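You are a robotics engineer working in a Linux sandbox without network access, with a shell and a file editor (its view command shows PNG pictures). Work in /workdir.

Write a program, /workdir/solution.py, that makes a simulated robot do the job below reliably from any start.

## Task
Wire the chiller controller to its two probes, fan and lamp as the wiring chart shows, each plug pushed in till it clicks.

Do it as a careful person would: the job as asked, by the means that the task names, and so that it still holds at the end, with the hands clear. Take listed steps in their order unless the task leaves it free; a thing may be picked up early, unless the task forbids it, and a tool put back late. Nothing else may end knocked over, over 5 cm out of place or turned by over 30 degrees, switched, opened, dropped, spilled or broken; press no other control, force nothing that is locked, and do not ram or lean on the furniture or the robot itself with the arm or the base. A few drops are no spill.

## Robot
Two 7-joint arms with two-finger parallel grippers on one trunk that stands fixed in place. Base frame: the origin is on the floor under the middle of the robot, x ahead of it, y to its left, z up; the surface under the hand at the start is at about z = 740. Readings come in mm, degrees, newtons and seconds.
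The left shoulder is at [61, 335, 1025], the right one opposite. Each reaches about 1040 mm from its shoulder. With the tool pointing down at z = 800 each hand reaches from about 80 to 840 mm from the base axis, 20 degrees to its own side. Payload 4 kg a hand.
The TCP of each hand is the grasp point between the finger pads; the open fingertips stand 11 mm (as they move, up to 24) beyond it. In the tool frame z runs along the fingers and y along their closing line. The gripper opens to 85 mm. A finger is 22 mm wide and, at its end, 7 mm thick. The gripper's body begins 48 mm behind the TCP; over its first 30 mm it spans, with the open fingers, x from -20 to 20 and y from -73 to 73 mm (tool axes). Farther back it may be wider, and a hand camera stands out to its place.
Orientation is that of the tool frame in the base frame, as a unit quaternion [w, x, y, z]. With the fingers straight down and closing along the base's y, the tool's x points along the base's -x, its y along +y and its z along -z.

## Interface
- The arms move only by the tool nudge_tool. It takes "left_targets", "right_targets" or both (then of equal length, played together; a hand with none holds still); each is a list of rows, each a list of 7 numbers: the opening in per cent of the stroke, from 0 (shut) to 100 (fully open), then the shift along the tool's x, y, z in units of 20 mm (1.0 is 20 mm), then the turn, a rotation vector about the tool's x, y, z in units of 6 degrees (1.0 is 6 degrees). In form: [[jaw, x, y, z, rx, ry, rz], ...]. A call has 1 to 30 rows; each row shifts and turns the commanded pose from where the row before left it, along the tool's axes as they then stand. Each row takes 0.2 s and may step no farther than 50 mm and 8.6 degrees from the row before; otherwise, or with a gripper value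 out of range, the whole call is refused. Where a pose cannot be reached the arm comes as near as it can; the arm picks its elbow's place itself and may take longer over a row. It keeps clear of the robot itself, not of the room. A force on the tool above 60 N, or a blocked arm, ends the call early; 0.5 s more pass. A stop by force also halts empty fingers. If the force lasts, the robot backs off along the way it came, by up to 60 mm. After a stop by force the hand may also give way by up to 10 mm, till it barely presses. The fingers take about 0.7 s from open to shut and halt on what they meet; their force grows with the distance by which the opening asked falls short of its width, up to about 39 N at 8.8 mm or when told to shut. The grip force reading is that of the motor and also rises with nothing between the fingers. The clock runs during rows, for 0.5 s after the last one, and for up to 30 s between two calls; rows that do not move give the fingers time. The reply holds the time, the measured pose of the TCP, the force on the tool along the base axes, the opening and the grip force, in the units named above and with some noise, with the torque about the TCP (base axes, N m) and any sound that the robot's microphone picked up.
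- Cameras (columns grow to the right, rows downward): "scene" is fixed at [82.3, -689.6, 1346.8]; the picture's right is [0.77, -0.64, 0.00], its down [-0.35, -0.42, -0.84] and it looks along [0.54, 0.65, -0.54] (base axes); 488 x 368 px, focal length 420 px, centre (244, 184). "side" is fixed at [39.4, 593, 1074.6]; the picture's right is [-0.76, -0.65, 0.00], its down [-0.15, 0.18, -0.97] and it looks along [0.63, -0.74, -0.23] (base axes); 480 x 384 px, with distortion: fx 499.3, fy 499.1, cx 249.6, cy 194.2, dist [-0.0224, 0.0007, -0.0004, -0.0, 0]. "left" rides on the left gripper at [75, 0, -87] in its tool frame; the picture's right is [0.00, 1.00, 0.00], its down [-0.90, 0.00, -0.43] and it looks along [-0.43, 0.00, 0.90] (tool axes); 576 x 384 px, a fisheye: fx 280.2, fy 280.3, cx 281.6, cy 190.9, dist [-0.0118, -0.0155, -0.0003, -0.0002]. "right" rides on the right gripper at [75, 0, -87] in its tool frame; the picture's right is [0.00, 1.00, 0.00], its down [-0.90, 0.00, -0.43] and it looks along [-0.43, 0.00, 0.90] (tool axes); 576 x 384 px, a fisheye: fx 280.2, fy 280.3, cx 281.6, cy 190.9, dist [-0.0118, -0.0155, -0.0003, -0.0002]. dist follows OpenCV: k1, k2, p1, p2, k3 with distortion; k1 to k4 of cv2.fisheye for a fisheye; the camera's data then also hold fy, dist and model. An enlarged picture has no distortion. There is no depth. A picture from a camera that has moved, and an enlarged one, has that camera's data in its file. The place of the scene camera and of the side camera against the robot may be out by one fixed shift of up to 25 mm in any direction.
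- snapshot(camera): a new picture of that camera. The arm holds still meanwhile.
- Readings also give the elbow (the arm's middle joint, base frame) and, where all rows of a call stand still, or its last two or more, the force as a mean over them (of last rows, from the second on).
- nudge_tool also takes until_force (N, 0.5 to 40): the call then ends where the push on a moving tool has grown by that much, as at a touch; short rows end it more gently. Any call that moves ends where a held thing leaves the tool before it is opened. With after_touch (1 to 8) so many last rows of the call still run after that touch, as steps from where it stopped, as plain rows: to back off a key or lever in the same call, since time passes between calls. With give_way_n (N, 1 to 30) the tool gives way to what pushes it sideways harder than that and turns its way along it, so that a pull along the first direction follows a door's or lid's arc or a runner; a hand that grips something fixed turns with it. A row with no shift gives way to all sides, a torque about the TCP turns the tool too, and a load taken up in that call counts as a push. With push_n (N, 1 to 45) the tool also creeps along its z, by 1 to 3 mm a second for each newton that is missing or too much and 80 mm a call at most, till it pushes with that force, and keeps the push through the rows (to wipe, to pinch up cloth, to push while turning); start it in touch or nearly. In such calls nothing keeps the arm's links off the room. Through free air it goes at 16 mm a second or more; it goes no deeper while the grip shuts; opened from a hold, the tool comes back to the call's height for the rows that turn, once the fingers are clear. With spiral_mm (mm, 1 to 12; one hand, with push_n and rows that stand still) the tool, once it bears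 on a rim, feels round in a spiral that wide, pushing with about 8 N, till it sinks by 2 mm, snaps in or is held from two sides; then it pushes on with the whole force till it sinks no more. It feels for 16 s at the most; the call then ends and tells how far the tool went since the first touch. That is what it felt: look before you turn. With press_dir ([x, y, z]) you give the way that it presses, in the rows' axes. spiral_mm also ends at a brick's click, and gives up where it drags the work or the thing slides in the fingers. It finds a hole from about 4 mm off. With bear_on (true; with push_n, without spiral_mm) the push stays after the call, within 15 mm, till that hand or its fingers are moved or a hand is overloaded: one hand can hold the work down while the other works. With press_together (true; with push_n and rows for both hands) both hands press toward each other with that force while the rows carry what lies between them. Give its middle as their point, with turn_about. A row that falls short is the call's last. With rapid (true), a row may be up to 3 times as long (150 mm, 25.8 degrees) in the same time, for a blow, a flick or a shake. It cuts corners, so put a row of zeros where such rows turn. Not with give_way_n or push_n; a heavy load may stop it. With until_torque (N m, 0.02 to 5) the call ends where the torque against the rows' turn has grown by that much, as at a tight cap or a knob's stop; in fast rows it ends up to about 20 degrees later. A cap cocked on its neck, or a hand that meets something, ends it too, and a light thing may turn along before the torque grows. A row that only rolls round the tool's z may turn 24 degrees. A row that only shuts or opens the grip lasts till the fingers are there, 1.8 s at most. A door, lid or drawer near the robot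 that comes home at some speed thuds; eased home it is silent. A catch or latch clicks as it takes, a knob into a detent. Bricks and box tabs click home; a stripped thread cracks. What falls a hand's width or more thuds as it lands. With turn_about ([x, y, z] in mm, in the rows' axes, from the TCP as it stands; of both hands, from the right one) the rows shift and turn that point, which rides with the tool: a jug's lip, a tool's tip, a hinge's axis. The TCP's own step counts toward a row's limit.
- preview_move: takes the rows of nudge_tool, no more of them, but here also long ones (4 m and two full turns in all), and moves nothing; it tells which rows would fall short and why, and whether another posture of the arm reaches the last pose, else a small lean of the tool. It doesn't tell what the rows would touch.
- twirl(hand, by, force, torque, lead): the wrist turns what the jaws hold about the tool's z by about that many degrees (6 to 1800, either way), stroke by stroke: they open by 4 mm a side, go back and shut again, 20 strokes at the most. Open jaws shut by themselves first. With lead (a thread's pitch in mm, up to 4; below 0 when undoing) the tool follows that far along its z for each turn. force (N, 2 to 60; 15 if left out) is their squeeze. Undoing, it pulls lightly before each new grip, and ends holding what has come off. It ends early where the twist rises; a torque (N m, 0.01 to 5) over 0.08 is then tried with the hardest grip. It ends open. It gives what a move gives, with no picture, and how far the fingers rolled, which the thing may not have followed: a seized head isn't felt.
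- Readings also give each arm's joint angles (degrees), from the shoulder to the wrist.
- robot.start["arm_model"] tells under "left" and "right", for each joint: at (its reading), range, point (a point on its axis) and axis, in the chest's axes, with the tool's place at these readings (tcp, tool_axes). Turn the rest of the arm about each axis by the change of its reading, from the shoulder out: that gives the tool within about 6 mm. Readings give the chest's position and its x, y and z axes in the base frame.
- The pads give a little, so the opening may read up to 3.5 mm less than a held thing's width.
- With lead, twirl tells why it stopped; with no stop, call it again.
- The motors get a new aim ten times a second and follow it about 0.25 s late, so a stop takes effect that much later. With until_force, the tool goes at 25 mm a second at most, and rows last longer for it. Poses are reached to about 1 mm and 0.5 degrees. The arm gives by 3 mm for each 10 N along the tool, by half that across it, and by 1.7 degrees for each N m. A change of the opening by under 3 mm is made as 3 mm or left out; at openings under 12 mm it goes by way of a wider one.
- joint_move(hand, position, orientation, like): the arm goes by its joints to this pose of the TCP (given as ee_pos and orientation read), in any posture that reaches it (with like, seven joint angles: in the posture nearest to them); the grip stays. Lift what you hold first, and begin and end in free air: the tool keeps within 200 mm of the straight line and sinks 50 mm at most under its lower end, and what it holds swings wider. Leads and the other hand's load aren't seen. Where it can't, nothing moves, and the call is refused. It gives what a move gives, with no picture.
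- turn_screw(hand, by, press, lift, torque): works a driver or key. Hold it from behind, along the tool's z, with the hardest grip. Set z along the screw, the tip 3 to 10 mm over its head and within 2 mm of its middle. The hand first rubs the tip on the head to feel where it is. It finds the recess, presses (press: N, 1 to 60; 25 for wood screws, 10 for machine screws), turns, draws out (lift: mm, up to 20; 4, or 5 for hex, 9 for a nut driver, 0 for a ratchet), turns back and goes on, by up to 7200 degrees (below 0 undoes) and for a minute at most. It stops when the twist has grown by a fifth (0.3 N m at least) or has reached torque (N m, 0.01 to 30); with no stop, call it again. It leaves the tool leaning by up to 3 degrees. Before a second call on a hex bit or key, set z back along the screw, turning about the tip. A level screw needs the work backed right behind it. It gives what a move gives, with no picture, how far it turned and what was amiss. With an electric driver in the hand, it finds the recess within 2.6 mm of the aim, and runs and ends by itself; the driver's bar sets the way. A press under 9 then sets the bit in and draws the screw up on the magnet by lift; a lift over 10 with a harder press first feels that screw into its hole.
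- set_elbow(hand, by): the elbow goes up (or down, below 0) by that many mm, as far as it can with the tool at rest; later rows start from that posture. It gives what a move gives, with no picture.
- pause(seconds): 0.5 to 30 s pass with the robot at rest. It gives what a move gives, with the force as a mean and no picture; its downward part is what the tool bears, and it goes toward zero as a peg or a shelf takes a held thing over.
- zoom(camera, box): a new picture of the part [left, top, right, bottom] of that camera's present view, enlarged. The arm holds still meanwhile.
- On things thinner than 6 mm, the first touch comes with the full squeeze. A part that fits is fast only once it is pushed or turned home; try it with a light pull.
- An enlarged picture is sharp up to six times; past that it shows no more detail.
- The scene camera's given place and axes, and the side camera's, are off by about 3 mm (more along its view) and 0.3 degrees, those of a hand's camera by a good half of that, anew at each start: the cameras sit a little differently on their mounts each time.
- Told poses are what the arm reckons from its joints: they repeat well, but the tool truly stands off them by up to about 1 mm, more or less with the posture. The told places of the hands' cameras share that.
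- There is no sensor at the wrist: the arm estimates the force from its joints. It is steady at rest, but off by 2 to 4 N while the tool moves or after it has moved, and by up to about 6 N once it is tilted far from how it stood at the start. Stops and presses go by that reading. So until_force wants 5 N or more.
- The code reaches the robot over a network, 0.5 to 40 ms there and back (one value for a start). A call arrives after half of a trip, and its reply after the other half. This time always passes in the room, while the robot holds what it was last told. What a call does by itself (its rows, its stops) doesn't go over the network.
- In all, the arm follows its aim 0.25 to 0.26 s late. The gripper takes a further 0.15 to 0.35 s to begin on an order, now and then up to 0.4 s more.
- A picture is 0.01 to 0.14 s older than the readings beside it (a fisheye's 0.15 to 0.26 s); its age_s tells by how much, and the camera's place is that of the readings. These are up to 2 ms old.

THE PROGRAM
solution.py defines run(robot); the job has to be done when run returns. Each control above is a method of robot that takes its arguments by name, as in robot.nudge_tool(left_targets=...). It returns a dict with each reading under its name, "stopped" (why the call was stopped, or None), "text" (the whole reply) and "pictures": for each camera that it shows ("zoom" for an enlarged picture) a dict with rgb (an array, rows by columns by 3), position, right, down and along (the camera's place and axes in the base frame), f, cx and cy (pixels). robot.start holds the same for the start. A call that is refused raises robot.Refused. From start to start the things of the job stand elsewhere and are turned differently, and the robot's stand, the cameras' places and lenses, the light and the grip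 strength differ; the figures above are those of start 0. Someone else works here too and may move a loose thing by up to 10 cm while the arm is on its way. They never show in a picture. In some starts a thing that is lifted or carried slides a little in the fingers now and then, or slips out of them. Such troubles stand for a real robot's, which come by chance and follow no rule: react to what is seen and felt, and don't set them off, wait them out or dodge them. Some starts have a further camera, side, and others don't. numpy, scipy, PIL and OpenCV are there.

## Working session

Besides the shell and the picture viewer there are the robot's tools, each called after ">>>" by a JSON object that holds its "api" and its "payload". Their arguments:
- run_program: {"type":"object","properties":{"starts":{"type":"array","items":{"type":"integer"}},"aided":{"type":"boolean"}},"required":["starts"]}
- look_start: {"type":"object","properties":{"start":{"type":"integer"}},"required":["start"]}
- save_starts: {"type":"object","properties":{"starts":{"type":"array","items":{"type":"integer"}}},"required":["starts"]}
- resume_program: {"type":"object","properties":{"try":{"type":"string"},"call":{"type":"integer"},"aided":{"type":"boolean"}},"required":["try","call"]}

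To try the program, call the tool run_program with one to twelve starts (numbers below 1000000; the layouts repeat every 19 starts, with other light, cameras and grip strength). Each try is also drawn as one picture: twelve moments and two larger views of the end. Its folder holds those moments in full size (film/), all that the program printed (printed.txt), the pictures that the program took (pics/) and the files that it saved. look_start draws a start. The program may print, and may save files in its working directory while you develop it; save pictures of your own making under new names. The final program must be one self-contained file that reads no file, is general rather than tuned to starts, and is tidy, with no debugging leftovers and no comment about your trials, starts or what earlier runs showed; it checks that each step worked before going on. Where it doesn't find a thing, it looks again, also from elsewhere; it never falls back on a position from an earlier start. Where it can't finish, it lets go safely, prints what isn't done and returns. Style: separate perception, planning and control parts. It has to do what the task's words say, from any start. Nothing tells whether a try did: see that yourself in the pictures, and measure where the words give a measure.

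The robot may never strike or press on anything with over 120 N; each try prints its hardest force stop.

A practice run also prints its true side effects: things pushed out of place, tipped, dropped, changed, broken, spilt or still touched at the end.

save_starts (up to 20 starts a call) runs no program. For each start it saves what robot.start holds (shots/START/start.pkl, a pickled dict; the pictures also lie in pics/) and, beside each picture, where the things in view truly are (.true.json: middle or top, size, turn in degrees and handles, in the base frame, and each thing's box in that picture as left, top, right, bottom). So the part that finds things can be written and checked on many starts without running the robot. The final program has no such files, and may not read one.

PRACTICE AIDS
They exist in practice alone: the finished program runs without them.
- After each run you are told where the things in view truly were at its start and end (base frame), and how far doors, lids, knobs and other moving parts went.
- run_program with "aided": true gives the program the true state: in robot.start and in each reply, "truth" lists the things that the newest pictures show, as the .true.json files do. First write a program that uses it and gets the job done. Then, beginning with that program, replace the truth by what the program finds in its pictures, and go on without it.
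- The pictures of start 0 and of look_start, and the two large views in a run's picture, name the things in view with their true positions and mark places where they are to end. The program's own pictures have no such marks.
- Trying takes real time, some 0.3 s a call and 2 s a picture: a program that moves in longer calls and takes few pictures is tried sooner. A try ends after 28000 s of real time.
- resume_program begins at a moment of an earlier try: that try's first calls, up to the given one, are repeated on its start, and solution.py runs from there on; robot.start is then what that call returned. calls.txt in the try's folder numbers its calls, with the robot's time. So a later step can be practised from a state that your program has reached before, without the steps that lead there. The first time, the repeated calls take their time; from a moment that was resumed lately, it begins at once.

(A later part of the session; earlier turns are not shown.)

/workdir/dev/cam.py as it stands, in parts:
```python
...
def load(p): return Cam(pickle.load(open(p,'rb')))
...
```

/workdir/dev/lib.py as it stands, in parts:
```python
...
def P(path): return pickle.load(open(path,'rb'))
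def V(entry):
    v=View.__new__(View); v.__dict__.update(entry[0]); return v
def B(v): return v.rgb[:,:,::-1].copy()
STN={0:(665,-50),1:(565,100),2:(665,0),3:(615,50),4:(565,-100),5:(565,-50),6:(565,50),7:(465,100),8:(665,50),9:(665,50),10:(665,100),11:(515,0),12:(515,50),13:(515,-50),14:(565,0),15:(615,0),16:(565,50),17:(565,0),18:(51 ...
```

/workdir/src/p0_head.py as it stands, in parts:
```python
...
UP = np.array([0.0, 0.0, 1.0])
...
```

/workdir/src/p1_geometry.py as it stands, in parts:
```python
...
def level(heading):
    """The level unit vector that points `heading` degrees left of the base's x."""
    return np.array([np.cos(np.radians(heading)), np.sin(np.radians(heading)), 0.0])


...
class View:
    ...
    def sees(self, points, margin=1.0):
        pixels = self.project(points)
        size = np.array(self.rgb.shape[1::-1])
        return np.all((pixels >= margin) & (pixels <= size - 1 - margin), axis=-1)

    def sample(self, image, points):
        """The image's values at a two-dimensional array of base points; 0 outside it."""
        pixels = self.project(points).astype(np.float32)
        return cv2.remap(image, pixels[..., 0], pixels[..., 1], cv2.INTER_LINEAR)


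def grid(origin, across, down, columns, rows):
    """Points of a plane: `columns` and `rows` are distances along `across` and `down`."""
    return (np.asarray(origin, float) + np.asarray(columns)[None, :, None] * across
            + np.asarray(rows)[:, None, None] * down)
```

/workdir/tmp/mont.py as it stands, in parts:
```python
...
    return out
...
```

```bash
cd /workdir && ls && ls src dev tmp runs && cat src/p0_head.py src/p1_geometry.py
```

```text
__pycache__
dev
pics
runs
shots
solution.py
src
start0
tmp
dev:
base.py
build.sh
cam.py
collect.py
lib.py
show.py

runs:
002_start0
003_start0
004_start0
005_start0
007_start10
007_start7
008_start0
008_start1
008_start2
008_start3
008_start4
008_start5
008_start6
008_start7
008_start8
008_start9

src:
p0_head.py
p1_geometry.py
p1b_kin.py
p2a_colour.py
p4a_arms.py

tmp:
fing.py
m_left_a.png
m_left_b.png
m_right_a.png
m_right_b.png
m_scene_a.png
m_scene_b.png
mont.py
pk.py
v.png
v2.png
"""Wire the chiller controller to its probes, fan and lamp as the chart shows.

Units are mm, degrees and newtons; places are in the robot's base frame.
The file has four parts: geometry, perception, planning and control.
"""
from dataclasses import dataclass, field, replace
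from itertools import permutations

import cv2
import numpy as np
from scipy import ndimage
from scipy.optimize import least_squares
from scipy.spatial.transform import Rotation

HANDS = ("left", "right")
SIDE = {"left": 1.0, "right": -1.0}
UP = np.array([0.0, 0.0, 1.0])

# The bench and the boxes on it.
TABLE_Z = 740.0
SOCKET_Z = TABLE_Z + 35.0
SOCKET_RING = 4.0           # radius of the bright ring round a socket
PORT_PITCH = 48.0

# A plug, measured along its axis from the front of its body.
BODY_LENGTH, BODY_WIDTH = 28.0, 14.0
PIN_LENGTH, PIN_RADIUS = 30.0, 3.15
SLEEVE_LENGTH = 10.0        # the black strain relief
LYING_Z = TABLE_Z + BODY_WIDTH / 2
HUES = {"red": 2.0, "yellow": 47.0, "green": 135.0, "blue": 221.0}

# The gripper, in the tool frame.
STROKE = 85.2
FINGER_HALF_WIDTH = 11.0
FINGERTIP = 24.5            # how far the nearly shut fingertips stand beyond the TCP
CAMERA_AT = np.array([75.0, 0.0, -87.0])


# =============================================================================
# Geometry
# =============================================================================

def unit(vector):
    return np.asarray(vector, float) / np.linalg.norm(vector)


def level(heading):
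    """The level unit vector that points `heading` degrees left of the base's x."""
    return np.array([np.cos(np.radians(heading)), np.sin(np.radians(heading)), 0.0])


def heading_of(vector):
    return float(np.degrees(np.arctan2(vector[1], vector[0])))


def wrap(angle, middle=0.0):
    """The same angle, within 180 degrees of `middle`."""
    return (angle - middle + 180.0) % 360.0 - 180.0 + middle


def tool_axes(heading, tilt=0.0):
    """Fingers down, leaning `tilt` degrees towards `heading`, with the camera behind them."""
    turn = Rotation.from_euler("ZY", [heading, -tilt], degrees=True).as_matrix()
    return turn @ np.diag([-1.0, 1.0, -1.0])


@dataclass(frozen=True)
class Pose:
    place: np.ndarray
    axes: np.ndarray

    def shifted(self, shift):
        return Pose(self.place + shift, self.axes)

    def to_base(self, points):
        return self.place + np.asarray(points, float) @ self.axes.T

    def to_tool(self, points):
        return (np.asarray(points, float) - self.place) @ self.axes

    def turn_to(self, other):
        """The rotation vector (degrees, own axes) that leads to the other pose."""
        return Rotation.from_matrix(self.axes.T @ other.axes).as_rotvec(degrees=True)


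@dataclass(frozen=True)
class Stance:
    """A hand's pose by heading and tilt. The heading is not wrapped: it tells the wrist's way."""
    place: np.ndarray
    heading: float = 0.0
    tilt: float = 0.0

    @property
    def pose(self):
        return Pose(self.place, tool_axes(self.heading, self.tilt))

    def shifted(self, shift):
        return replace(self, place=self.place + shift)

    def raised_to(self, height):
        return self.shifted(UP * (height - self.place[2]))

    def towards(self, other, part):
        return Stance(*(a + (b - a) * part for a, b in (
            (self.place, other.place), (self.heading, other.heading), (self.tilt, other.tilt))))


def stance_with(tool_point, place, heading, tilt):
    """The stance that puts a point given in the tool frame at this place."""
    return Stance(place - tool_axes(heading, tilt) @ tool_point, heading, tilt)


def stance_of(pose, near_heading):
    heading = wrap(heading_of(pose.axes[:, 1]) - 90.0, near_heading)
    tilt = np.degrees(np.arctan2(pose.axes[:, 2] @ level(heading), -pose.axes[2, 2]))
    return Stance(pose.place, heading, float(tilt))


class View:
    """A picture with its camera: a fisheye snapshot or a distortion-free enlargement."""

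    def __init__(self, picture, shift=0.0):
        self.rgb = np.asarray(picture["rgb"])
        self.place = np.array(picture["position"], float) + shift
        self.axes = np.array([picture[k] for k in ("right", "down", "along")], float)
        self.focal = np.array([picture["f"], picture.get("fy", picture["f"])], float)
        self.centre = np.array([picture["cx"], picture["cy"]], float) - 0.5
        self.fisheye = np.array(picture["dist"]) if picture.get("model") == "fisheye" else None

    def _stretch(self, angle):
        return 1.0 + sum(k * angle ** (2 * i + 2) for i, k in enumerate(self.fisheye))

    def project(self, points):
        seen = (np.asarray(points, float) - self.place) @ self.axes.T
        if self.fisheye is None:
            flat = seen[..., :2] / np.maximum(seen[..., 2:], 1e-3)
        else:
            off_axis = np.linalg.norm(seen[..., :2], axis=-1, keepdims=True) + 1e-9
            angle = np.minimum(np.arctan2(off_axis, seen[..., 2:]), 1.5)
            flat = seen[..., :2] / off_axis * angle * self._stretch(angle)
        return flat * self.focal + self.centre

    def ray(self, pixels):
        flat = (np.asarray(pixels, float) - self.centre) / self.focal
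        radius = np.linalg.norm(flat, axis=-1, keepdims=True) + 1e-9
        angle = np.arctan(radius)
        if self.fisheye is not None:
            for _ in range(10):
                angle = radius / self._stretch(angle)
        return np.concatenate([flat / radius * np.sin(angle), np.cos(angle)], -1) @ self.axes

    def hit(self, pixels, point, normal):
        """Where the rays of these pixels meet a plane."""
        ray = self.ray(pixels)
        return self.place + ray * (np.dot(point - self.place, normal) / (ray @ normal))[..., None]

    def sees(self, points, margin=1.0):
        pixels = self.project(points)
        size = np.array(self.rgb.shape[1::-1])
        return np.all((pixels >= margin) & (pixels <= size - 1 - margin), axis=-1)

    def sample(self, image, points):
        """The image's values at a two-dimensional array of base points; 0 outside it."""
        pixels = self.project(points).astype(np.float32)
        return cv2.remap(image, pixels[..., 0], pixels[..., 1], cv2.INTER_LINEAR)


def grid(origin, across, down, columns, rows):
    """Points of a plane: `columns` and `rows` are distances along `across` and `down`."""
    return (np.asarray(origin, float) + np.asarray(columns)[None, :, None] * across
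            + np.asarray(rows)[:, None, None] * down)
```

```bash
cd /workdir && cat src/p2a_colour.py src/p4a_arms.py dev/lib.py dev/collect.py dev/build.sh tmp/fing.py
```

```text
# =============================================================================
# Perception
# =============================================================================

def balanced(rgb):
    """The picture as floats from 0 to 1, with the cast of its grey parts taken out."""
    image = rgb.astype(np.float32) / 255.0
    pixels = image[::4, ::4].reshape(-1, 3)
    top, low = pixels.max(axis=1), pixels.min(axis=1)
    grey = pixels[(low > 0.15) & (top < 0.95) & (top - low < 0.22 * top)]
    if len(grey) < 100:
        return image
    return image / np.median(grey / grey.mean(axis=1, keepdims=True), axis=0)


def colourfulness(rgb):
    """For each lead colour, an image of how saturated each pixel of that hue is."""
    image = cv2.GaussianBlur(balanced(rgb), (0, 0), 0.8)
    hue = cv2.cvtColor(image, cv2.COLOR_RGB2HSV)[..., 0]
    strength = (image.max(axis=2) - image.min(axis=2)) / (image.max(axis=2) + 0.06)
    return {name: strength * (np.abs(wrap(hue - middle)) < 21.0) for name, middle in HUES.items()}


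def disc(radius):
    size = 2 * int(round(radius)) + 1
    return cv2.getStructuringElement(cv2.MORPH_ELLIPSE, (size, size))


def find_blue_box(view):
    """The middle of the blue box's lower front edge, or None: it tells where the boxes stand."""
    step = 2.0
    points = grid([150.0, view.place[1] - 330.0, TABLE_Z], level(90), level(0),
                  np.arange(0, 660, step), np.arange(0, 800, step))
    blue = view.sample(colourfulness(view.rgb)["blue"], points) > 0.36
    solid = ndimage.binary_fill_holes(ndimage.binary_closing(blue, np.ones((3, 3))))
    labels, _ = ndimage.label(ndimage.binary_opening(solid, np.ones((11, 11))))
    found = []
    for rows, columns in ndimage.find_objects(labels):
        breadth, depth = (step * (span.stop - span.start) for span in (columns, rows))
        at_border = columns.start < 3 or columns.stop > blue.shape[1] - 3
        if at_border or not (60.0 < breadth < 160.0 and 25.0 < depth < 230.0):
            continue
        near = rows.start
        while near > 0 and solid[near - 1, columns].mean() > 0.25:
            near -= 1
        edge = points[near:near + 4, columns][solid[near:near + 4, columns]]
        found.append((breadth, np.array([points[near, 0, 0], edge[:, 1].mean(), TABLE_Z])))
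    return min(found, key=lambda item: item[0])[1] if found else None


# =============================================================================
# Control
# =============================================================================

def rows_between(aim, poses, jaw):
    """nudge_tool's rows that lead from the commanded pose through these poses."""
    rows = []
    for pose in poses:
        rows.append([jaw, *(aim.to_tool(pose.place) / 20.0).tolist(),
                     *(aim.turn_to(pose) / 6.0).tolist()])
        aim = pose
    return rows


def in_steps(start, stances, step, turn):
    """Poses along a path of stances, at most `step` mm and `turn` degrees apart."""
    poses = []
    for end in stances:
        angle = np.hypot(end.heading - start.heading, end.tilt - start.tilt)
        count = int(np.ceil(max(np.linalg.norm(end.place - start.place) / step, angle / turn, 1e-3)))
        poses += [start.towards(end, (i + 1) / count).pose for i in range(count)]
        start = end
    return poses


class Arms:
    """Moves the hands and takes their pictures; keeps track of the commanded poses."""

    def __init__(self, robot):
        self.robot = robot
        self.reading = robot.start
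        self.aim = {hand: self.pose(hand) for hand in HANDS}
        self.heading = dict.fromkeys(HANDS, 0.0)
        self.jaw = dict.fromkeys(HANDS, 100.0)
        self.camera_offset = {hand: np.zeros(3) for hand in HANDS}

    def pose(self, hand):
        w, x, y, z = self.reading[hand + "_orientation"]
        return Pose(np.array(self.reading[hand + "_ee_pos"], float),
                    Rotation.from_quat([x, y, z, w]).as_matrix())

    def stance(self, hand):
        return stance_of(self.aim[hand], self.heading[hand])

    def force(self, hand):
        return np.array(self.reading[hand + "_ft_force"], float)

    def opening(self, hand):
        return float(self.reading[hand + "_grip_width"])

    def play(self, paths, **options):
        """Runs lists of poses, one for each hand; tells whether they ran without a stop."""
        length = max(len(poses) for poses in paths.values())
        paths = {hand: poses + poses[-1:] * (length - len(poses)) for hand, poses in paths.items()}
        for first in range(0, length, 30):
            part = {hand: poses[first:first + 30] for hand, poses in paths.items()}
            self.reading = self.robot.nudge_tool(**options, **{
                hand + "_targets": rows_between(self.aim[hand], poses, self.jaw[hand])
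                for hand, poses in part.items()})
            stopped = bool(self.reading["stopped"])
            for hand, poses in part.items():
                self.aim[hand] = self.pose(hand) if stopped else poses[-1]
                for pose in poses:
                    self.heading[hand] = stance_of(pose, self.heading[hand]).heading
            if stopped:
                return False
        return True

    def travel(self, paths, step=45.0, turn=8.0):
        """Moves hands through free air along lists of stances; tells whether they arrived."""
        self.play({hand: in_steps(self.stance(hand), stances, step, turn)
                   for hand, stances in paths.items()})
        return all(self.is_at(hand, stances[-1].pose) for hand, stances in paths.items())

    def take_posture(self, hand, stance, joints):
        """Goes to a stance by the joints, in the posture nearest to these angles."""
        x, y, z, w = Rotation.from_matrix(stance.pose.axes).as_quat().tolist()
        try:
            self.reading = self.robot.joint_move(hand=hand, position=stance.place.tolist(),
                                                 orientation=[w, x, y, z], like=list(joints))
        except self.robot.Refused as refusal:
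            print(f"The {hand} arm could not change its posture: {refusal}")
            return False
        arrived = self.is_at(hand, stance.pose)
        self.aim[hand] = stance.pose if arrived else self.pose(hand)
        self.heading[hand] = stance.heading
        return arrived

    def is_at(self, hand, pose, within=4.0):
        now = self.pose(hand)
        return (np.linalg.norm(now.place - pose.place) < within
                and np.linalg.norm(now.turn_to(pose)) < within * 0.6)

    def set_opening(self, hand, width):
        """Sets the opening that the next rows ask for."""
        self.jaw[hand] = float(np.clip(100.0 * width / STROKE, 0.0, 100.0))

    def snapshot(self, hand):
        return self._view(hand, self.robot.snapshot(camera=hand)["pictures"][hand])

    def zoom(self, hand, points, least=96.0):
        """An enlarged picture of the part of the hand camera's view that holds these points."""
        pixels = self.lens(hand).project(points).reshape(-1, 2)
        size = np.array(self.robot.start["pictures"][hand]["rgb"].shape[1::-1])
        low, high = pixels.min(axis=0), pixels.max(axis=0)
        half = np.minimum(np.maximum(high - low, least), size) / 2.0
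        middle = np.clip((low + high) / 2.0, half, size - half)
        box = [int(round(value)) for value in (*(middle - half), *(middle + half))]
        return self._view(hand, self.robot.zoom(camera=hand, box=box)["pictures"]["zoom"])

    def lens(self, hand):
        """The hand camera as it stands now, for aiming; its picture is not a new one."""
        start = self.robot.start
        w, x, y, z = start[hand + "_orientation"]
        then = Pose(np.array(start[hand + "_ee_pos"], float), Rotation.from_quat([x, y, z, w]).as_matrix())
        now, view = self.pose(hand), View(start["pictures"][hand])
        view.place = now.to_base(then.to_tool(view.place) + self.camera_offset[hand])
        view.axes = view.axes @ then.axes @ now.axes.T
        return view

    def _view(self, hand, picture):
        return View(picture, self.pose(hand).axes @ self.camera_offset[hand])
import glob, pickle, json, sys
sys.path.insert(0,'/workdir/tmp')
from mont import mont
for _f in sorted(glob.glob('/workdir/src/p[0-9]*.py')): exec(compile(open(_f).read(),_f,'exec'))
np.set_printoptions(precision=2,suppress=True,linewidth=200)
def P(path): return pickle.load(open(path,'rb'))
def V(entry):
    v=View.__new__(View); v.__dict__.update(entry[0]); return v
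def B(v): return v.rgb[:,:,::-1].copy()
STN={0:(665,-50),1:(565,100),2:(665,0),3:(615,50),4:(565,-100),5:(565,-50),6:(565,50),7:(465,100),8:(665,50),9:(665,50),10:(665,100),11:(515,0),12:(515,50),13:(515,-50),14:(565,0),15:(615,0),16:(565,50),17:(565,0),18:(515,50)}


import pickle, time
def run(robot):
    arms = Arms(robot); D = {}
    def keep(name, hand, view):
        D[name] = (dict(view.__dict__), arms.pose(hand).place, arms.pose(hand).axes, arms.opening(hand))
    def go(paths):
        ok = arms.travel(paths)
        if not ok or 1: print('go', ok, [(h, np.round(arms.pose(h).place - paths[h][-1].place, 1).tolist(), arms.reading[h + '_joint angles']) for h in paths], arms.reading['stopped'])
    box = find_blue_box(View(robot.start['pictures']['left']))
    O = box - [10, 180, 0]
    def at(u, v, z): return np.array([O[0] - u, O[1] + v, z])
    D['O'] = O
    LIKE = [-45, 30, -85, 90, 30, 88, 135]
    for h in HANDS:
        ok = arms.take_posture(h, stance_with(CAMERA_AT, at(205, 230 * SIDE[h], 1110), 0, 0), LIKE)
        print('posture', ok, arms.reading['t'], arms.reading[h + '_joint angles'])
    for h in HANDS:
        keep('top_' + h, h, arms.snapshot(h))
        keep('fing_' + h, h, arms.zoom(h, arms.pose(h).to_base([[11, -55, 11], [11, 55, 11]])))
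    h = 'left'
    keep('topz_' + h, h, arms.zoom(h, [at(u, v, 747) for u in (20, 260) for v in (0, 400)]))
    go({h: [stance_with(CAMERA_AT, at(290, 170 * SIDE[h], 1050), 0, 25)] for h in HANDS})
    for h in HANDS:
        for k, v in enumerate((60, 250)):
            keep('row%d_%s' % (k, h), h, arms.zoom(h, [at(0, (v + dv) * SIDE[h], z) for dv in (-115, 115) for z in (760, 820)]))
    go({'left': [stance_with(CAMERA_AT, at(150, 60, 1180), 0, 32)], 'right': [stance_with(CAMERA_AT, at(205, -330, 1110), 0, 0)]})
    keep('chart', 'left', arms.snapshot('left'))
    keep('chartz', 'left', arms.zoom('left', [at(u, v, z) for u, z in ((-150, 790), (-290, 960)) for v in (-260, 260)]))
    pickle.dump(D, open('D.pkl', 'wb'))
    go({'left': [stance_with(CAMERA_AT, at(205, 330, 1110), 0, 0)]})
    T = robot.start['truth']
    V = {'red': (72, -180), 'green': (290, 24), 'yellow': (-24, -290), 'blue': (180, -72)}
    for c in V:
        ps = sorted([t['centre'] for t in T if t['name'] == c + ' plug'], key=lambda p: -p[1])
        for h, p, v in zip(HANDS, ps, V[c]):
            g = np.array([min(p[0], O[0] - 80), p[1] - 19 * SIDE[h], 768])
            path = [Stance(g + [0, 0, 110], 90 * SIDE[h], 14), Stance(g, 90 * SIDE[h], 14), Stance(g + [0, 0, 70], 90 * SIDE[h], 14), Stance(at(130, v, 840), 0, 14), Stance(at(60, v, 797), 0, 14), Stance(at(20, v, 797), 0, 14)]
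            r = robot.preview_move(**{h + '_targets': rows_between(arms.aim[h], [s.pose for s in path], 30.0)})
            if 'every row is in reach' not in r: print('SHORT', c, h, p, v, r['text'])
#!/bin/bash
cd /workdir; cat src/p[0-9]*.py "$@" > solution.py; python3 -m py_compile solution.py && wc -l solution.py
exec(open('dev/lib.py').read())
from scipy.optimize import minimize
def finger_edges(w, tip):
    # (points, direction from dark to bright) in tool frame
    pts=[];out=[]
    for s in (-1,1):
        y=s*w/2
        for z in np.linspace(tip-16,tip-2,8):
            pts.append([-11,y,z]); out.append([0,-s,0])      # far edge of the inner face
            pts.append([11,y+s*1.2,z]); out.append([0,s,0])  # rubber / pad
        for x in np.linspace(-9,9,8):
            pts.append([x,y,tip]); out.append([0,0,1])
        for yy in np.linspace(1,6,6):
            pts.append([11,y+s*yy,tip]); out.append([0,0,1])
    return np.array(pts,float),np.array(out,float)
def fit(v,pose,w,tip=11):
    pts,out=finger_edges(w,tip)
    g=np.log(v.rgb.astype(np.float32).mean(2)+12)
    pxmm=v.focal[0]/125
    def score(img,d,e):
        d=np.atleast_2d(d)
        a=pose.to_base(pts[None]+out[None]*e-d[:,None]); b=pose.to_base(pts[None]-out[None]*e-d[:,None])
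        return np.clip(v.sample(img,a)-v.sample(img,b),-0.2,0.7).mean(1)
    r=np.arange(-8,8.1,1.0); G=np.stack(np.meshgrid(r,r,r),-1).reshape(-1,3)
    s=score(cv2.GaussianBlur(g,(0,0),0.4*pxmm),G,0.8); d=G[s.argmax()]
    img=cv2.GaussianBlur(g,(0,0),max(0.8,0.15*pxmm))
    for st in (0.3,0.1):
        G=d+np.stack(np.meshgrid(*[np.arange(-5,6)*st]*3),-1).reshape(-1,3)
        s=score(img,G,0.35); d=G[s.argmax()]
    return d,s.max()
if __name__=='__main__':
    A=[]
    for k in range(38):
        s=P(f'shots/{k}/start.pkl')
        for h in HANDS:
            w,x,y,z=s[h+'_orientation']; pose=Pose(np.array(s[h+'_ee_pos']),Rotation.from_quat([x,y,z,w]).as_matrix())
            v=View(s['pictures'][h]); d,sc=fit(v,pose,s[h+'_grip_width']); cam=pose.to_tool(v.place)-CAMERA_AT
            A.append(np.r_[d,d+cam,cam])
            if k<10:
                e=P(f'runs/008_start{k}/D.pkl')['fing_'+h]; p2=Pose(e[1],e[2]); d2,sc2=fit(V(e),p2,e[3])
                print(k,h,d+cam,round(float(sc),2),d2+p2.to_tool(V(e).place)-CAMERA_AT,round(float(sc2),2))
    A=np.array(A); print(np.median(A,0),A.mean(0),A.std(0))
```

View /workdir/start0/pics/000_scene.png

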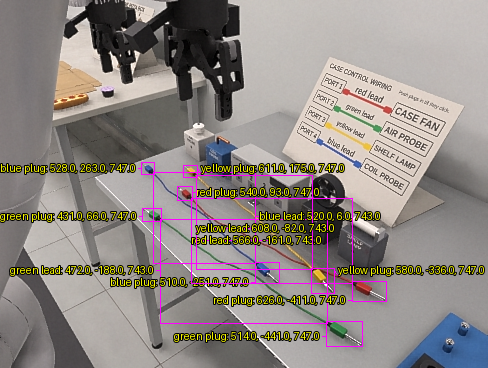

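```bash
cd /workdir && cat tmp/mont.py dev/show.py; cat > tmp/a.py <<'E'
exec(open('dev/lib.py').read())
ims=[]
for k in (0,3,7):
    D=P(f'runs/008_start{k}/D.pkl')
    for n in ('top_left','top_right'):
        ims.append(B(V(D[n])))
cv2.imwrite('tmp/v.png',mont(ims,2))
E
python3 tmp/a.py; nproc; free -g; python3 -c "
import json;print(json.dumps(json.load(open('shots/0/pics/000_left.true.json')),indent=0)[:3000])"; ls shots/0 shots/0/pics
```

```text
import pickle, numpy as np, cv2, sys
def mont(ims, cols):
    h=max(i.shape[0] for i in ims); w=max(i.shape[1] for i in ims)
    rows=(len(ims)+cols-1)//cols
    out=np.zeros((rows*h,cols*w,3),np.uint8)
    for k,i in enumerate(ims):
        out[(k//cols)*h:(k//cols)*h+i.shape[0],(k%cols)*w:(k%cols)*w+i.shape[1]]=i
    return out
if __name__=='__main__':
    S=[pickle.load(open(f'shots/{i}/start.pkl','rb')) for i in range(19)]
    for i,s in enumerate(S):
        print(i,list(s['pictures']),s['left_ee_pos'],s['right_ee_pos'],s['chest position'],s['chest axes'][0], s['pictures']['scene']['position'], s['pictures']['scene']['f'], s['pictures']['scene']['rgb'].shape,s['pictures']['left']['rgb'].shape,s['pictures']['left']['f'],s['pictures']['left'].get('model'), s['pictures']['right'].get('model'))
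    for cam in ['scene','left','right']:
        ims=[]
        for i,s in enumerate(S):
            im=s['pictures'][cam]['rgb'][:,:,::-1].copy()
            cv2.putText(im,str(i),(5,25),0,0.9,(0,0,255),2)
            ims.append(im)
        cv2.imwrite(f'tmp/m_{cam}_a.png',mont(ims[:9],3))
        cv2.imwrite(f'tmp/m_{cam}_b.png',mont(ims[9:],4))

def show(r, h='left'):
    extra = [l for l in r['text'].split('\n') if not l.startswith(('left_', 'right_', 'chest', 't:', 'left joints', 'right joints'))]
    print('   t', r['t'], r[h+'_ee_pos'], r[h+'_orientation'], 'F', r[h+'_ft_force'], 'T', r[h+'_wrist_torque'], 'w', r[h+'_grip_width'], r[h+'_finger_force'], r['stopped'], extra)
2
               total        used        free      shared  buff/cache   available
Mem:               3           0           3           0           0           3
Swap:              0           0           0
{
"time_s": 0.0,
"things": [
{
"name": "green lead",
"centre": [
472.0,
-188.0,
743.0
],
"corners": [
[
436.0,
34.0,
747.0
],
[
509.0,
-410.0,
747.0
],
[
509.0,
-410.0,
747.0
],
[
436.0,
34.0,
747.0
]
],
"top_z": 747.0,
"box": [
33,
118,
208,
172
]
},
{
"name": "green plug",
"centre": [
431.0,
66.0,
747.0
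],
"size": [
14.0,
14.0,
68.0
],
"yaw": -89.0,
"tilt": 90,
"foot_top_z": [
740.0,
754.0
],
"box": [
206,
108,
252,
123
]
},
{
"name": "green plug",
"centre": [
514.0,
-441.0,
747.0
],
"size": [
14.0,
14.0,
68.0
],
"yaw": -89.0,
"tilt": 90,
"foot_top_z": [
740.0,
754.0
],
"box": [
20,
168,
34,
178
]
},
{
"name": "blue lead",
"centre": [
520.0,
6.0,
743.0
],
"corners": [
[
527.0,
231.0,
747.0
],
[
512.0,
-219.0,
747.0
],
[
512.0,
-219.0,
747.0
],
[
527.0,
231.0,
747.0
]
],
"top_z": 747.0,
"box": [
89,
163,
335,
178
]
},
{
"name": "blue plug",
"centre": [
528.0,
263.0,
747.0
],
"size": [
14.0,
14.0,
68.0
],
"yaw": -111.0,
"tilt": 90,
"foot_top_z": [
740.0,
754.0
],
"box": [
334,
170,
374,
181
]
},
{
"name": "blue plug",
"centre": [
510.0,
-251.0,
747.0
],
"size": [
14.0,
14.0,
68.0
],
"yaw": -87.0,
"tilt": 90,
"foot_top_z": [
740.0,
754.0
],
"box": [
66,
164,
90,
174
]
},
{
"name": "red lead",
"centre": [
566.0,
-161.0,
743.0
],
"corners": [
[
538.0,
61.0,
747.0
],
[
619.0,
-379.0,
747.0
],
[
619.0,
-379.0,
747.0
],
[
538.0,
61.0,
747.0
]
],
"top_z": 747.0,
"box": [
53,
175,
229,
224
]
},
{
"name": "red plug",
"centre": [
540.0,
93.0,
747.0
],
"size": [
14.0,
14.0,
68.0
],
"yaw": -86.0,
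"tilt": 90,
"foot_top_z": [
740.0,
754.0
],
"box": [
229,
176,
271,
187
]
},
{
"name": "red plug",
"centre": [
626.0,
-411.0,
747.0
],
"size": [
14.0,
14.0,
68.0
],
"yaw": -99.0,
"tilt": 90,
"foot_top_z": [
740.0,
754.0
],
"box": [
40,
211,
54,
221
]
},
{
"name": "yellow lead",
"centre": [
608.0,
-82.0,
743.0
],
"corners": [
[
587.0,
-305.0,
747.0
],
[
587.0,
-305.0,
747.0
],
[
609.0,
143.0,
747.0
],
[
609.0,
143.0,
747.0
]
],
"top_z": 747.0,
"box": [
70,
203,
279,
224
]
},
{
"name": "yellow plug",
"centre": [
611.0,
175.0,
747.0
],
"size": [
14.0,
14.0,
68.0
],
"yaw": -89.0,
"tilt": 90,
"foot_top_z": [
740.0,
754.0
],
"box": [
279,
214,
319,
224
]
},
{
"name": "yellow plug",
"centre": [
580.0,
-336.0,
747.0
],
"size": [
14.0,
14.0,
68.0
],
"yaw": -96.0,
"tilt": 90,
"foot_top_z": [
740.0,
754.0
],
"box": [
50,
196,
70,
207
]
}
]
}
shots/0:
pics
start.pkl

shots/0/pics:
000_left.json
000_left.png
000_left.true.json
000_right.json
000_right.png
000_right.true.json
000_scene.json
000_scene.png
000_scene.true.json
000_side.json
000_side.png
000_side.true.json
```

View /workdir/tmp/v.png

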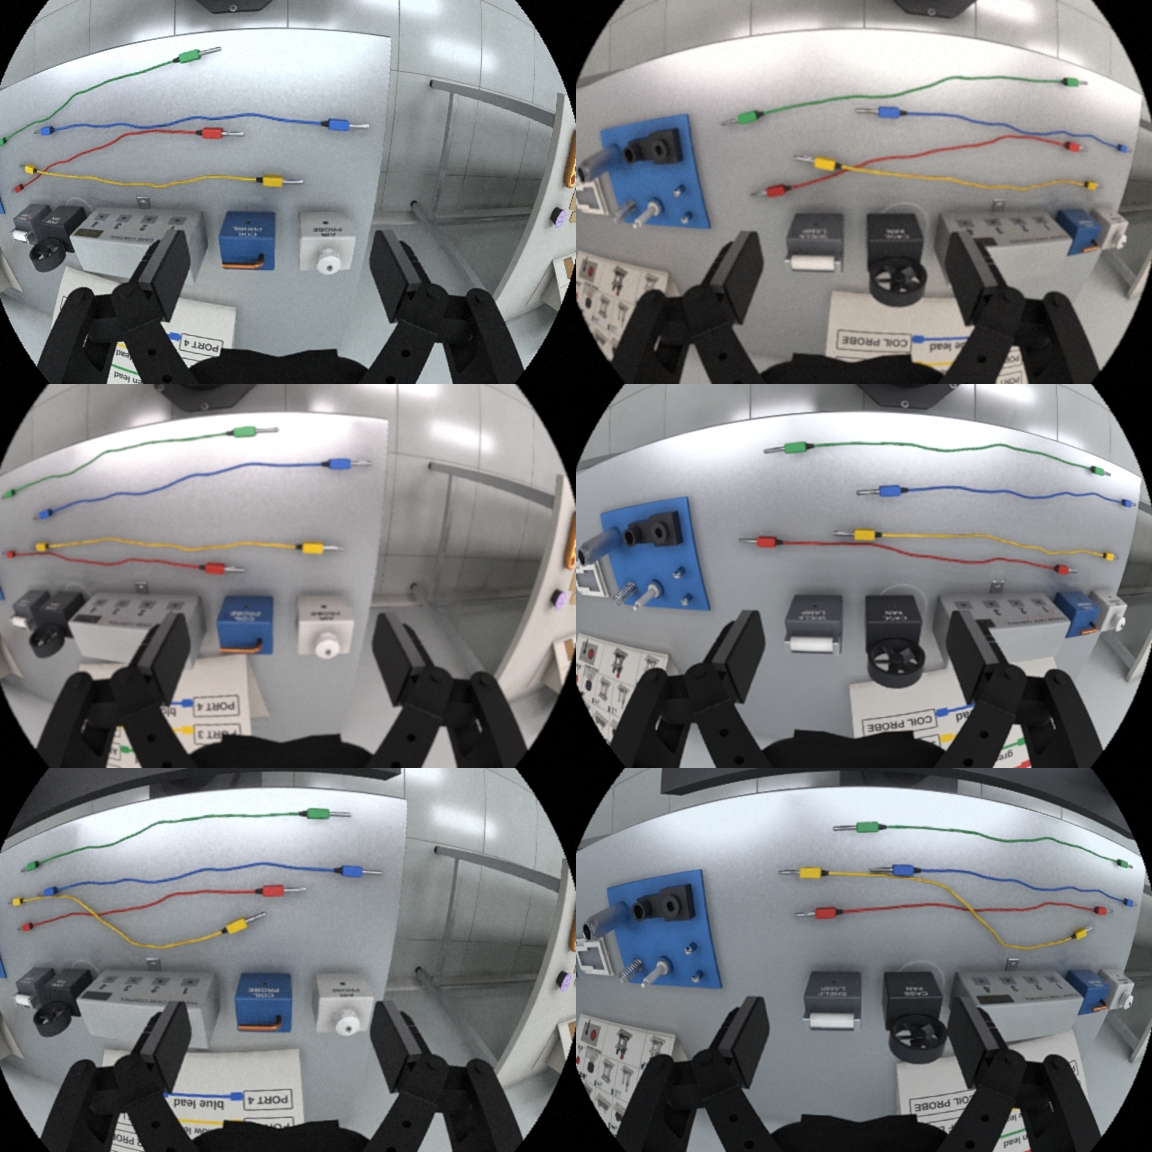

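```bash
cd /workdir && ls runs/003_start0 runs/003_start0/pics runs/005_start0/pics; cat runs/003_start0/calls.txt | cut -c1-200 | head -40
```

```text
runs/003_start0:
a0.pkl
a1.pkl
b0.pkl
b1.pkl
c1.pkl
calls.txt
d1.pkl
e0.pkl
e1.pkl
f0.pkl
f1.pkl
film
film.png
g1.pkl
h1.pkl
h10.pkl
h3.pkl
i1.pkl
j1.pkl
pics
printed.txt
solution.py

runs/003_start0/pics:
000_left.json
000_left.png
000_right.json
000_right.png
000_scene.json
000_scene.png
000_side.json
000_side.png
010_left.json
010_left.png
011_zoom.json
011_zoom.png
013_left.json
013_left.png
014_zoom.json
014_zoom.png
017_zoom.json
017_zoom.png
019_zoom.json
019_zoom.png
021_left.json
021_left.png
022_zoom.json
022_zoom.png
025_left.json
025_left.png
026_zoom.json
026_zoom.png
027_side.json
027_side.png
028_zoom.json
028_zoom.png
031_zoom.json
031_zoom.png
034_zoom.json
034_zoom.png
043_zoom.json
043_zoom.png
046_zoom.json
046_zoom.png
047_zoom.json
047_zoom.png

runs/005_start0/pics:
059_zoom.json
059_zoom.png
063_zoom.json
063_zoom.png
067_zoom.json
067_zoom.png
1 1.8 s nudge_tool
2 4.5 s nudge_tool
3 5.6 s nudge_tool
4 6.4 s nudge_tool
5 7.1 s nudge_tool
6 7.8 s nudge_tool
7 8.6 s nudge_tool
8 9.3 s nudge_tool
9 9.3 s snapshot
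10 9.4 s zoom
11 10.5 s nudge_tool
12 10.5 s snapshot
13 10.6 s zoom
14 11.9 s nudge_tool
15 12.0 s zoom
16 13.1 s nudge_tool
17 13.2 s zoom
18 15.9 s nudge_tool
19 15.9 s snapshot
20 16.0 s zoom
21 17.1 s nudge_tool
22 17.2 s snapshot
23 17.2 s zoom
24 17.3 s snapshot
25 17.3 s zoom
26 18.1 s nudge_tool
27 18.8 s nudge_tool
28 18.8 s zoom
29 19.6 s nudge_tool
30 20.3 s nudge_tool
31 20.3 s zoom
32 21.1 s nudge_tool
33 21.8 s nudge_tool
34 22.6 s nudge_tool
35 23.3 s nudge_tool
36 24.0 s nudge_tool
37 24.8 s nudge_tool
38 25.5 s nudge_tool
39 25.5 s zoom
40 26.3 s nudge_tool
```

```bash
cd /workdir && python3 - <<'E'
import sys; sys.path.insert(0,'tmp')
from mont import mont
import cv2
ims=[cv2.imread(f'runs/003_start0/pics/{n}.png') for n in ('010_left','011_zoom','013_left','014_zoom','019_zoom','022_zoom')]
cv2.imwrite('tmp/v.png',mont(ims,3))
E
```

```text
(no output)
```

View /workdir/tmp/v.png

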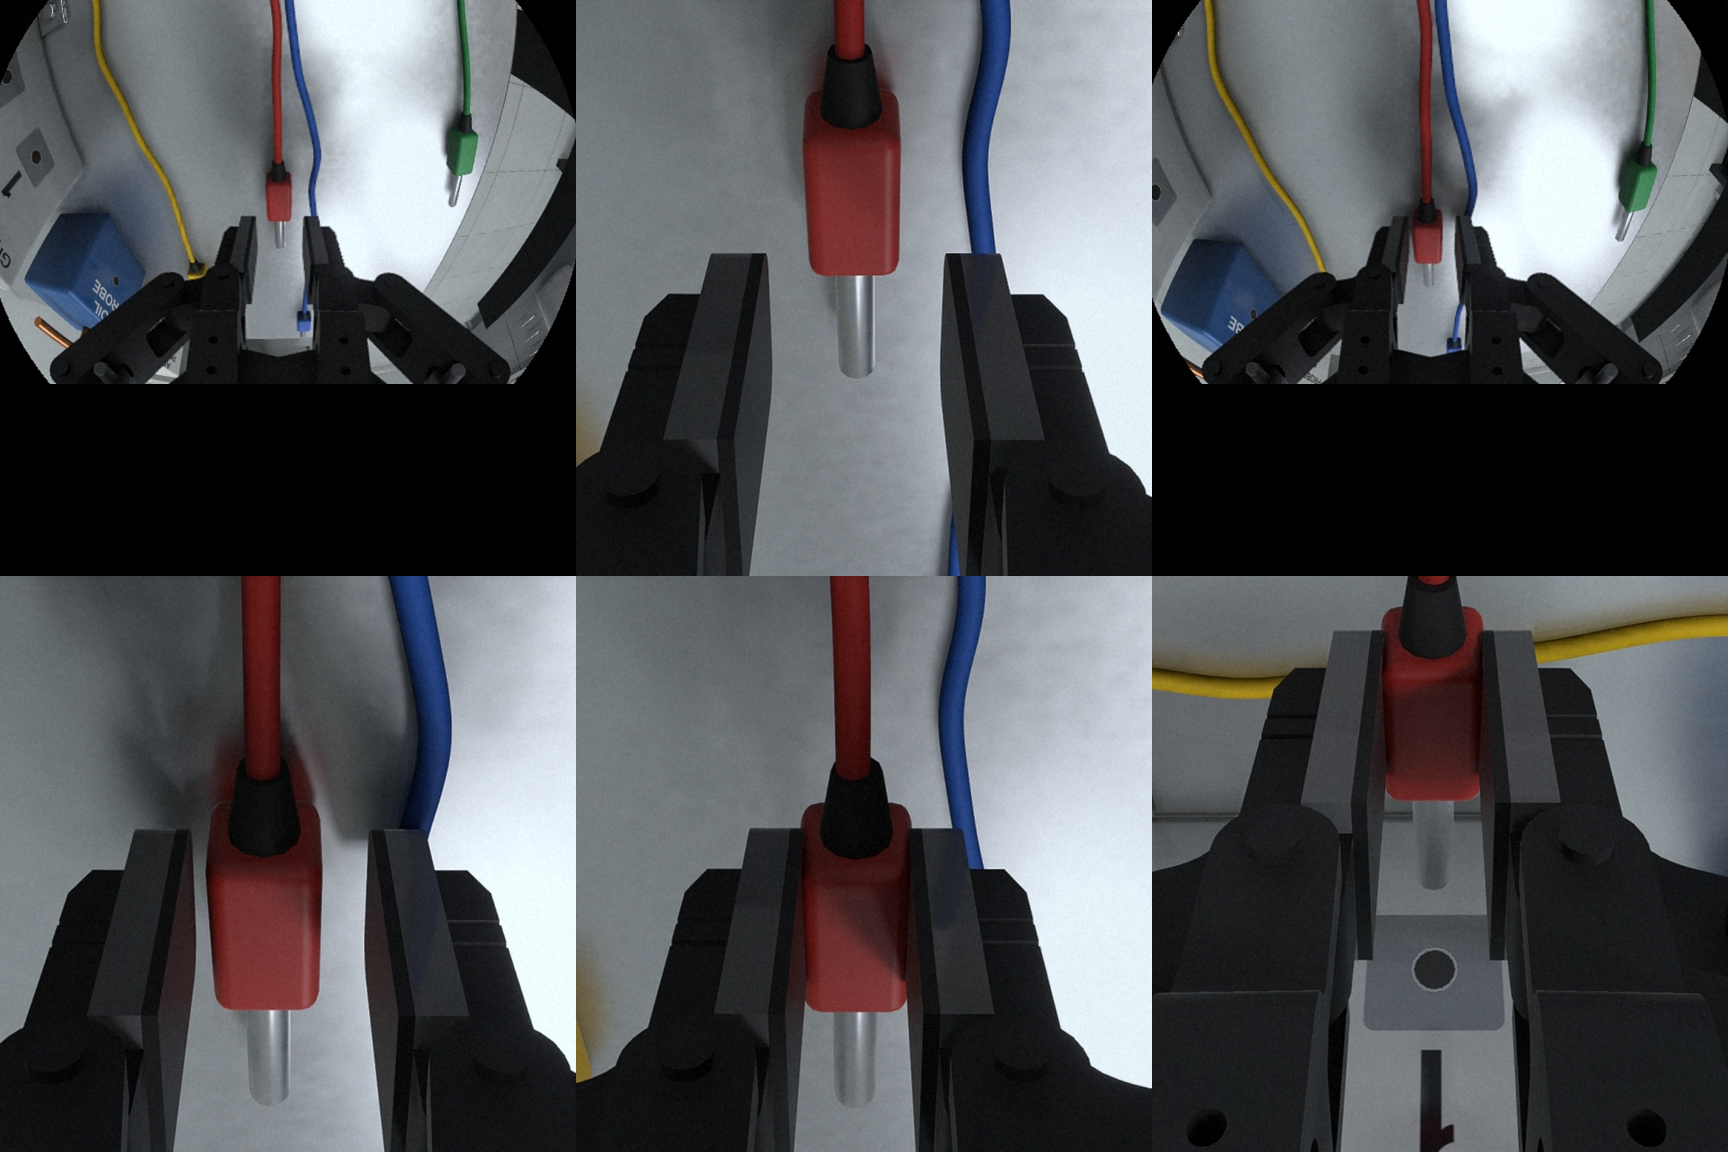

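```bash
cd /workdir && cat > tmp/a.py <<'E'
exec(open('dev/lib.py').read())
ims=[]
for k in range(10):
    D=P(f'runs/008_start{k}/D.pkl')
    ims.append(B(V(D['chartz']))[::-1,::-1])
print([i.shape for i in ims])
cv2.imwrite('tmp/v.png',mont(ims,3))
ims=[]
for k in range(10):
    D=P(f'runs/008_start{k}/D.pkl')
    pts=grid([STN[k][0]-1,STN[k][1],0],-level(90),-UP,np.arange(-340,340,.4),-np.arange(845,738,-.4))
    im=np.zeros(pts.shape,np.uint8)
    for n in ('row0_left','row0_right','row1_left','row1_right'):
        v=V(D[n]); s=v.sees(pts)
        if n=='row0_right': s&=pts[...,1]<STN[k][1]
        im[s]=v.sample(B(v),pts)[s]
    ims.append(im)
cv2.imwrite('tmp/v2.png',mont(ims[:6],1))
E
python3 tmp/a.py
```

```text
[(576, 576, 3), (576, 576, 3), (576, 576, 3), (576, 576, 3), (576, 576, 3), (576, 576, 3), (576, 576, 3), (576, 576, 3), (576, 576, 3), (576, 576, 3)]
```

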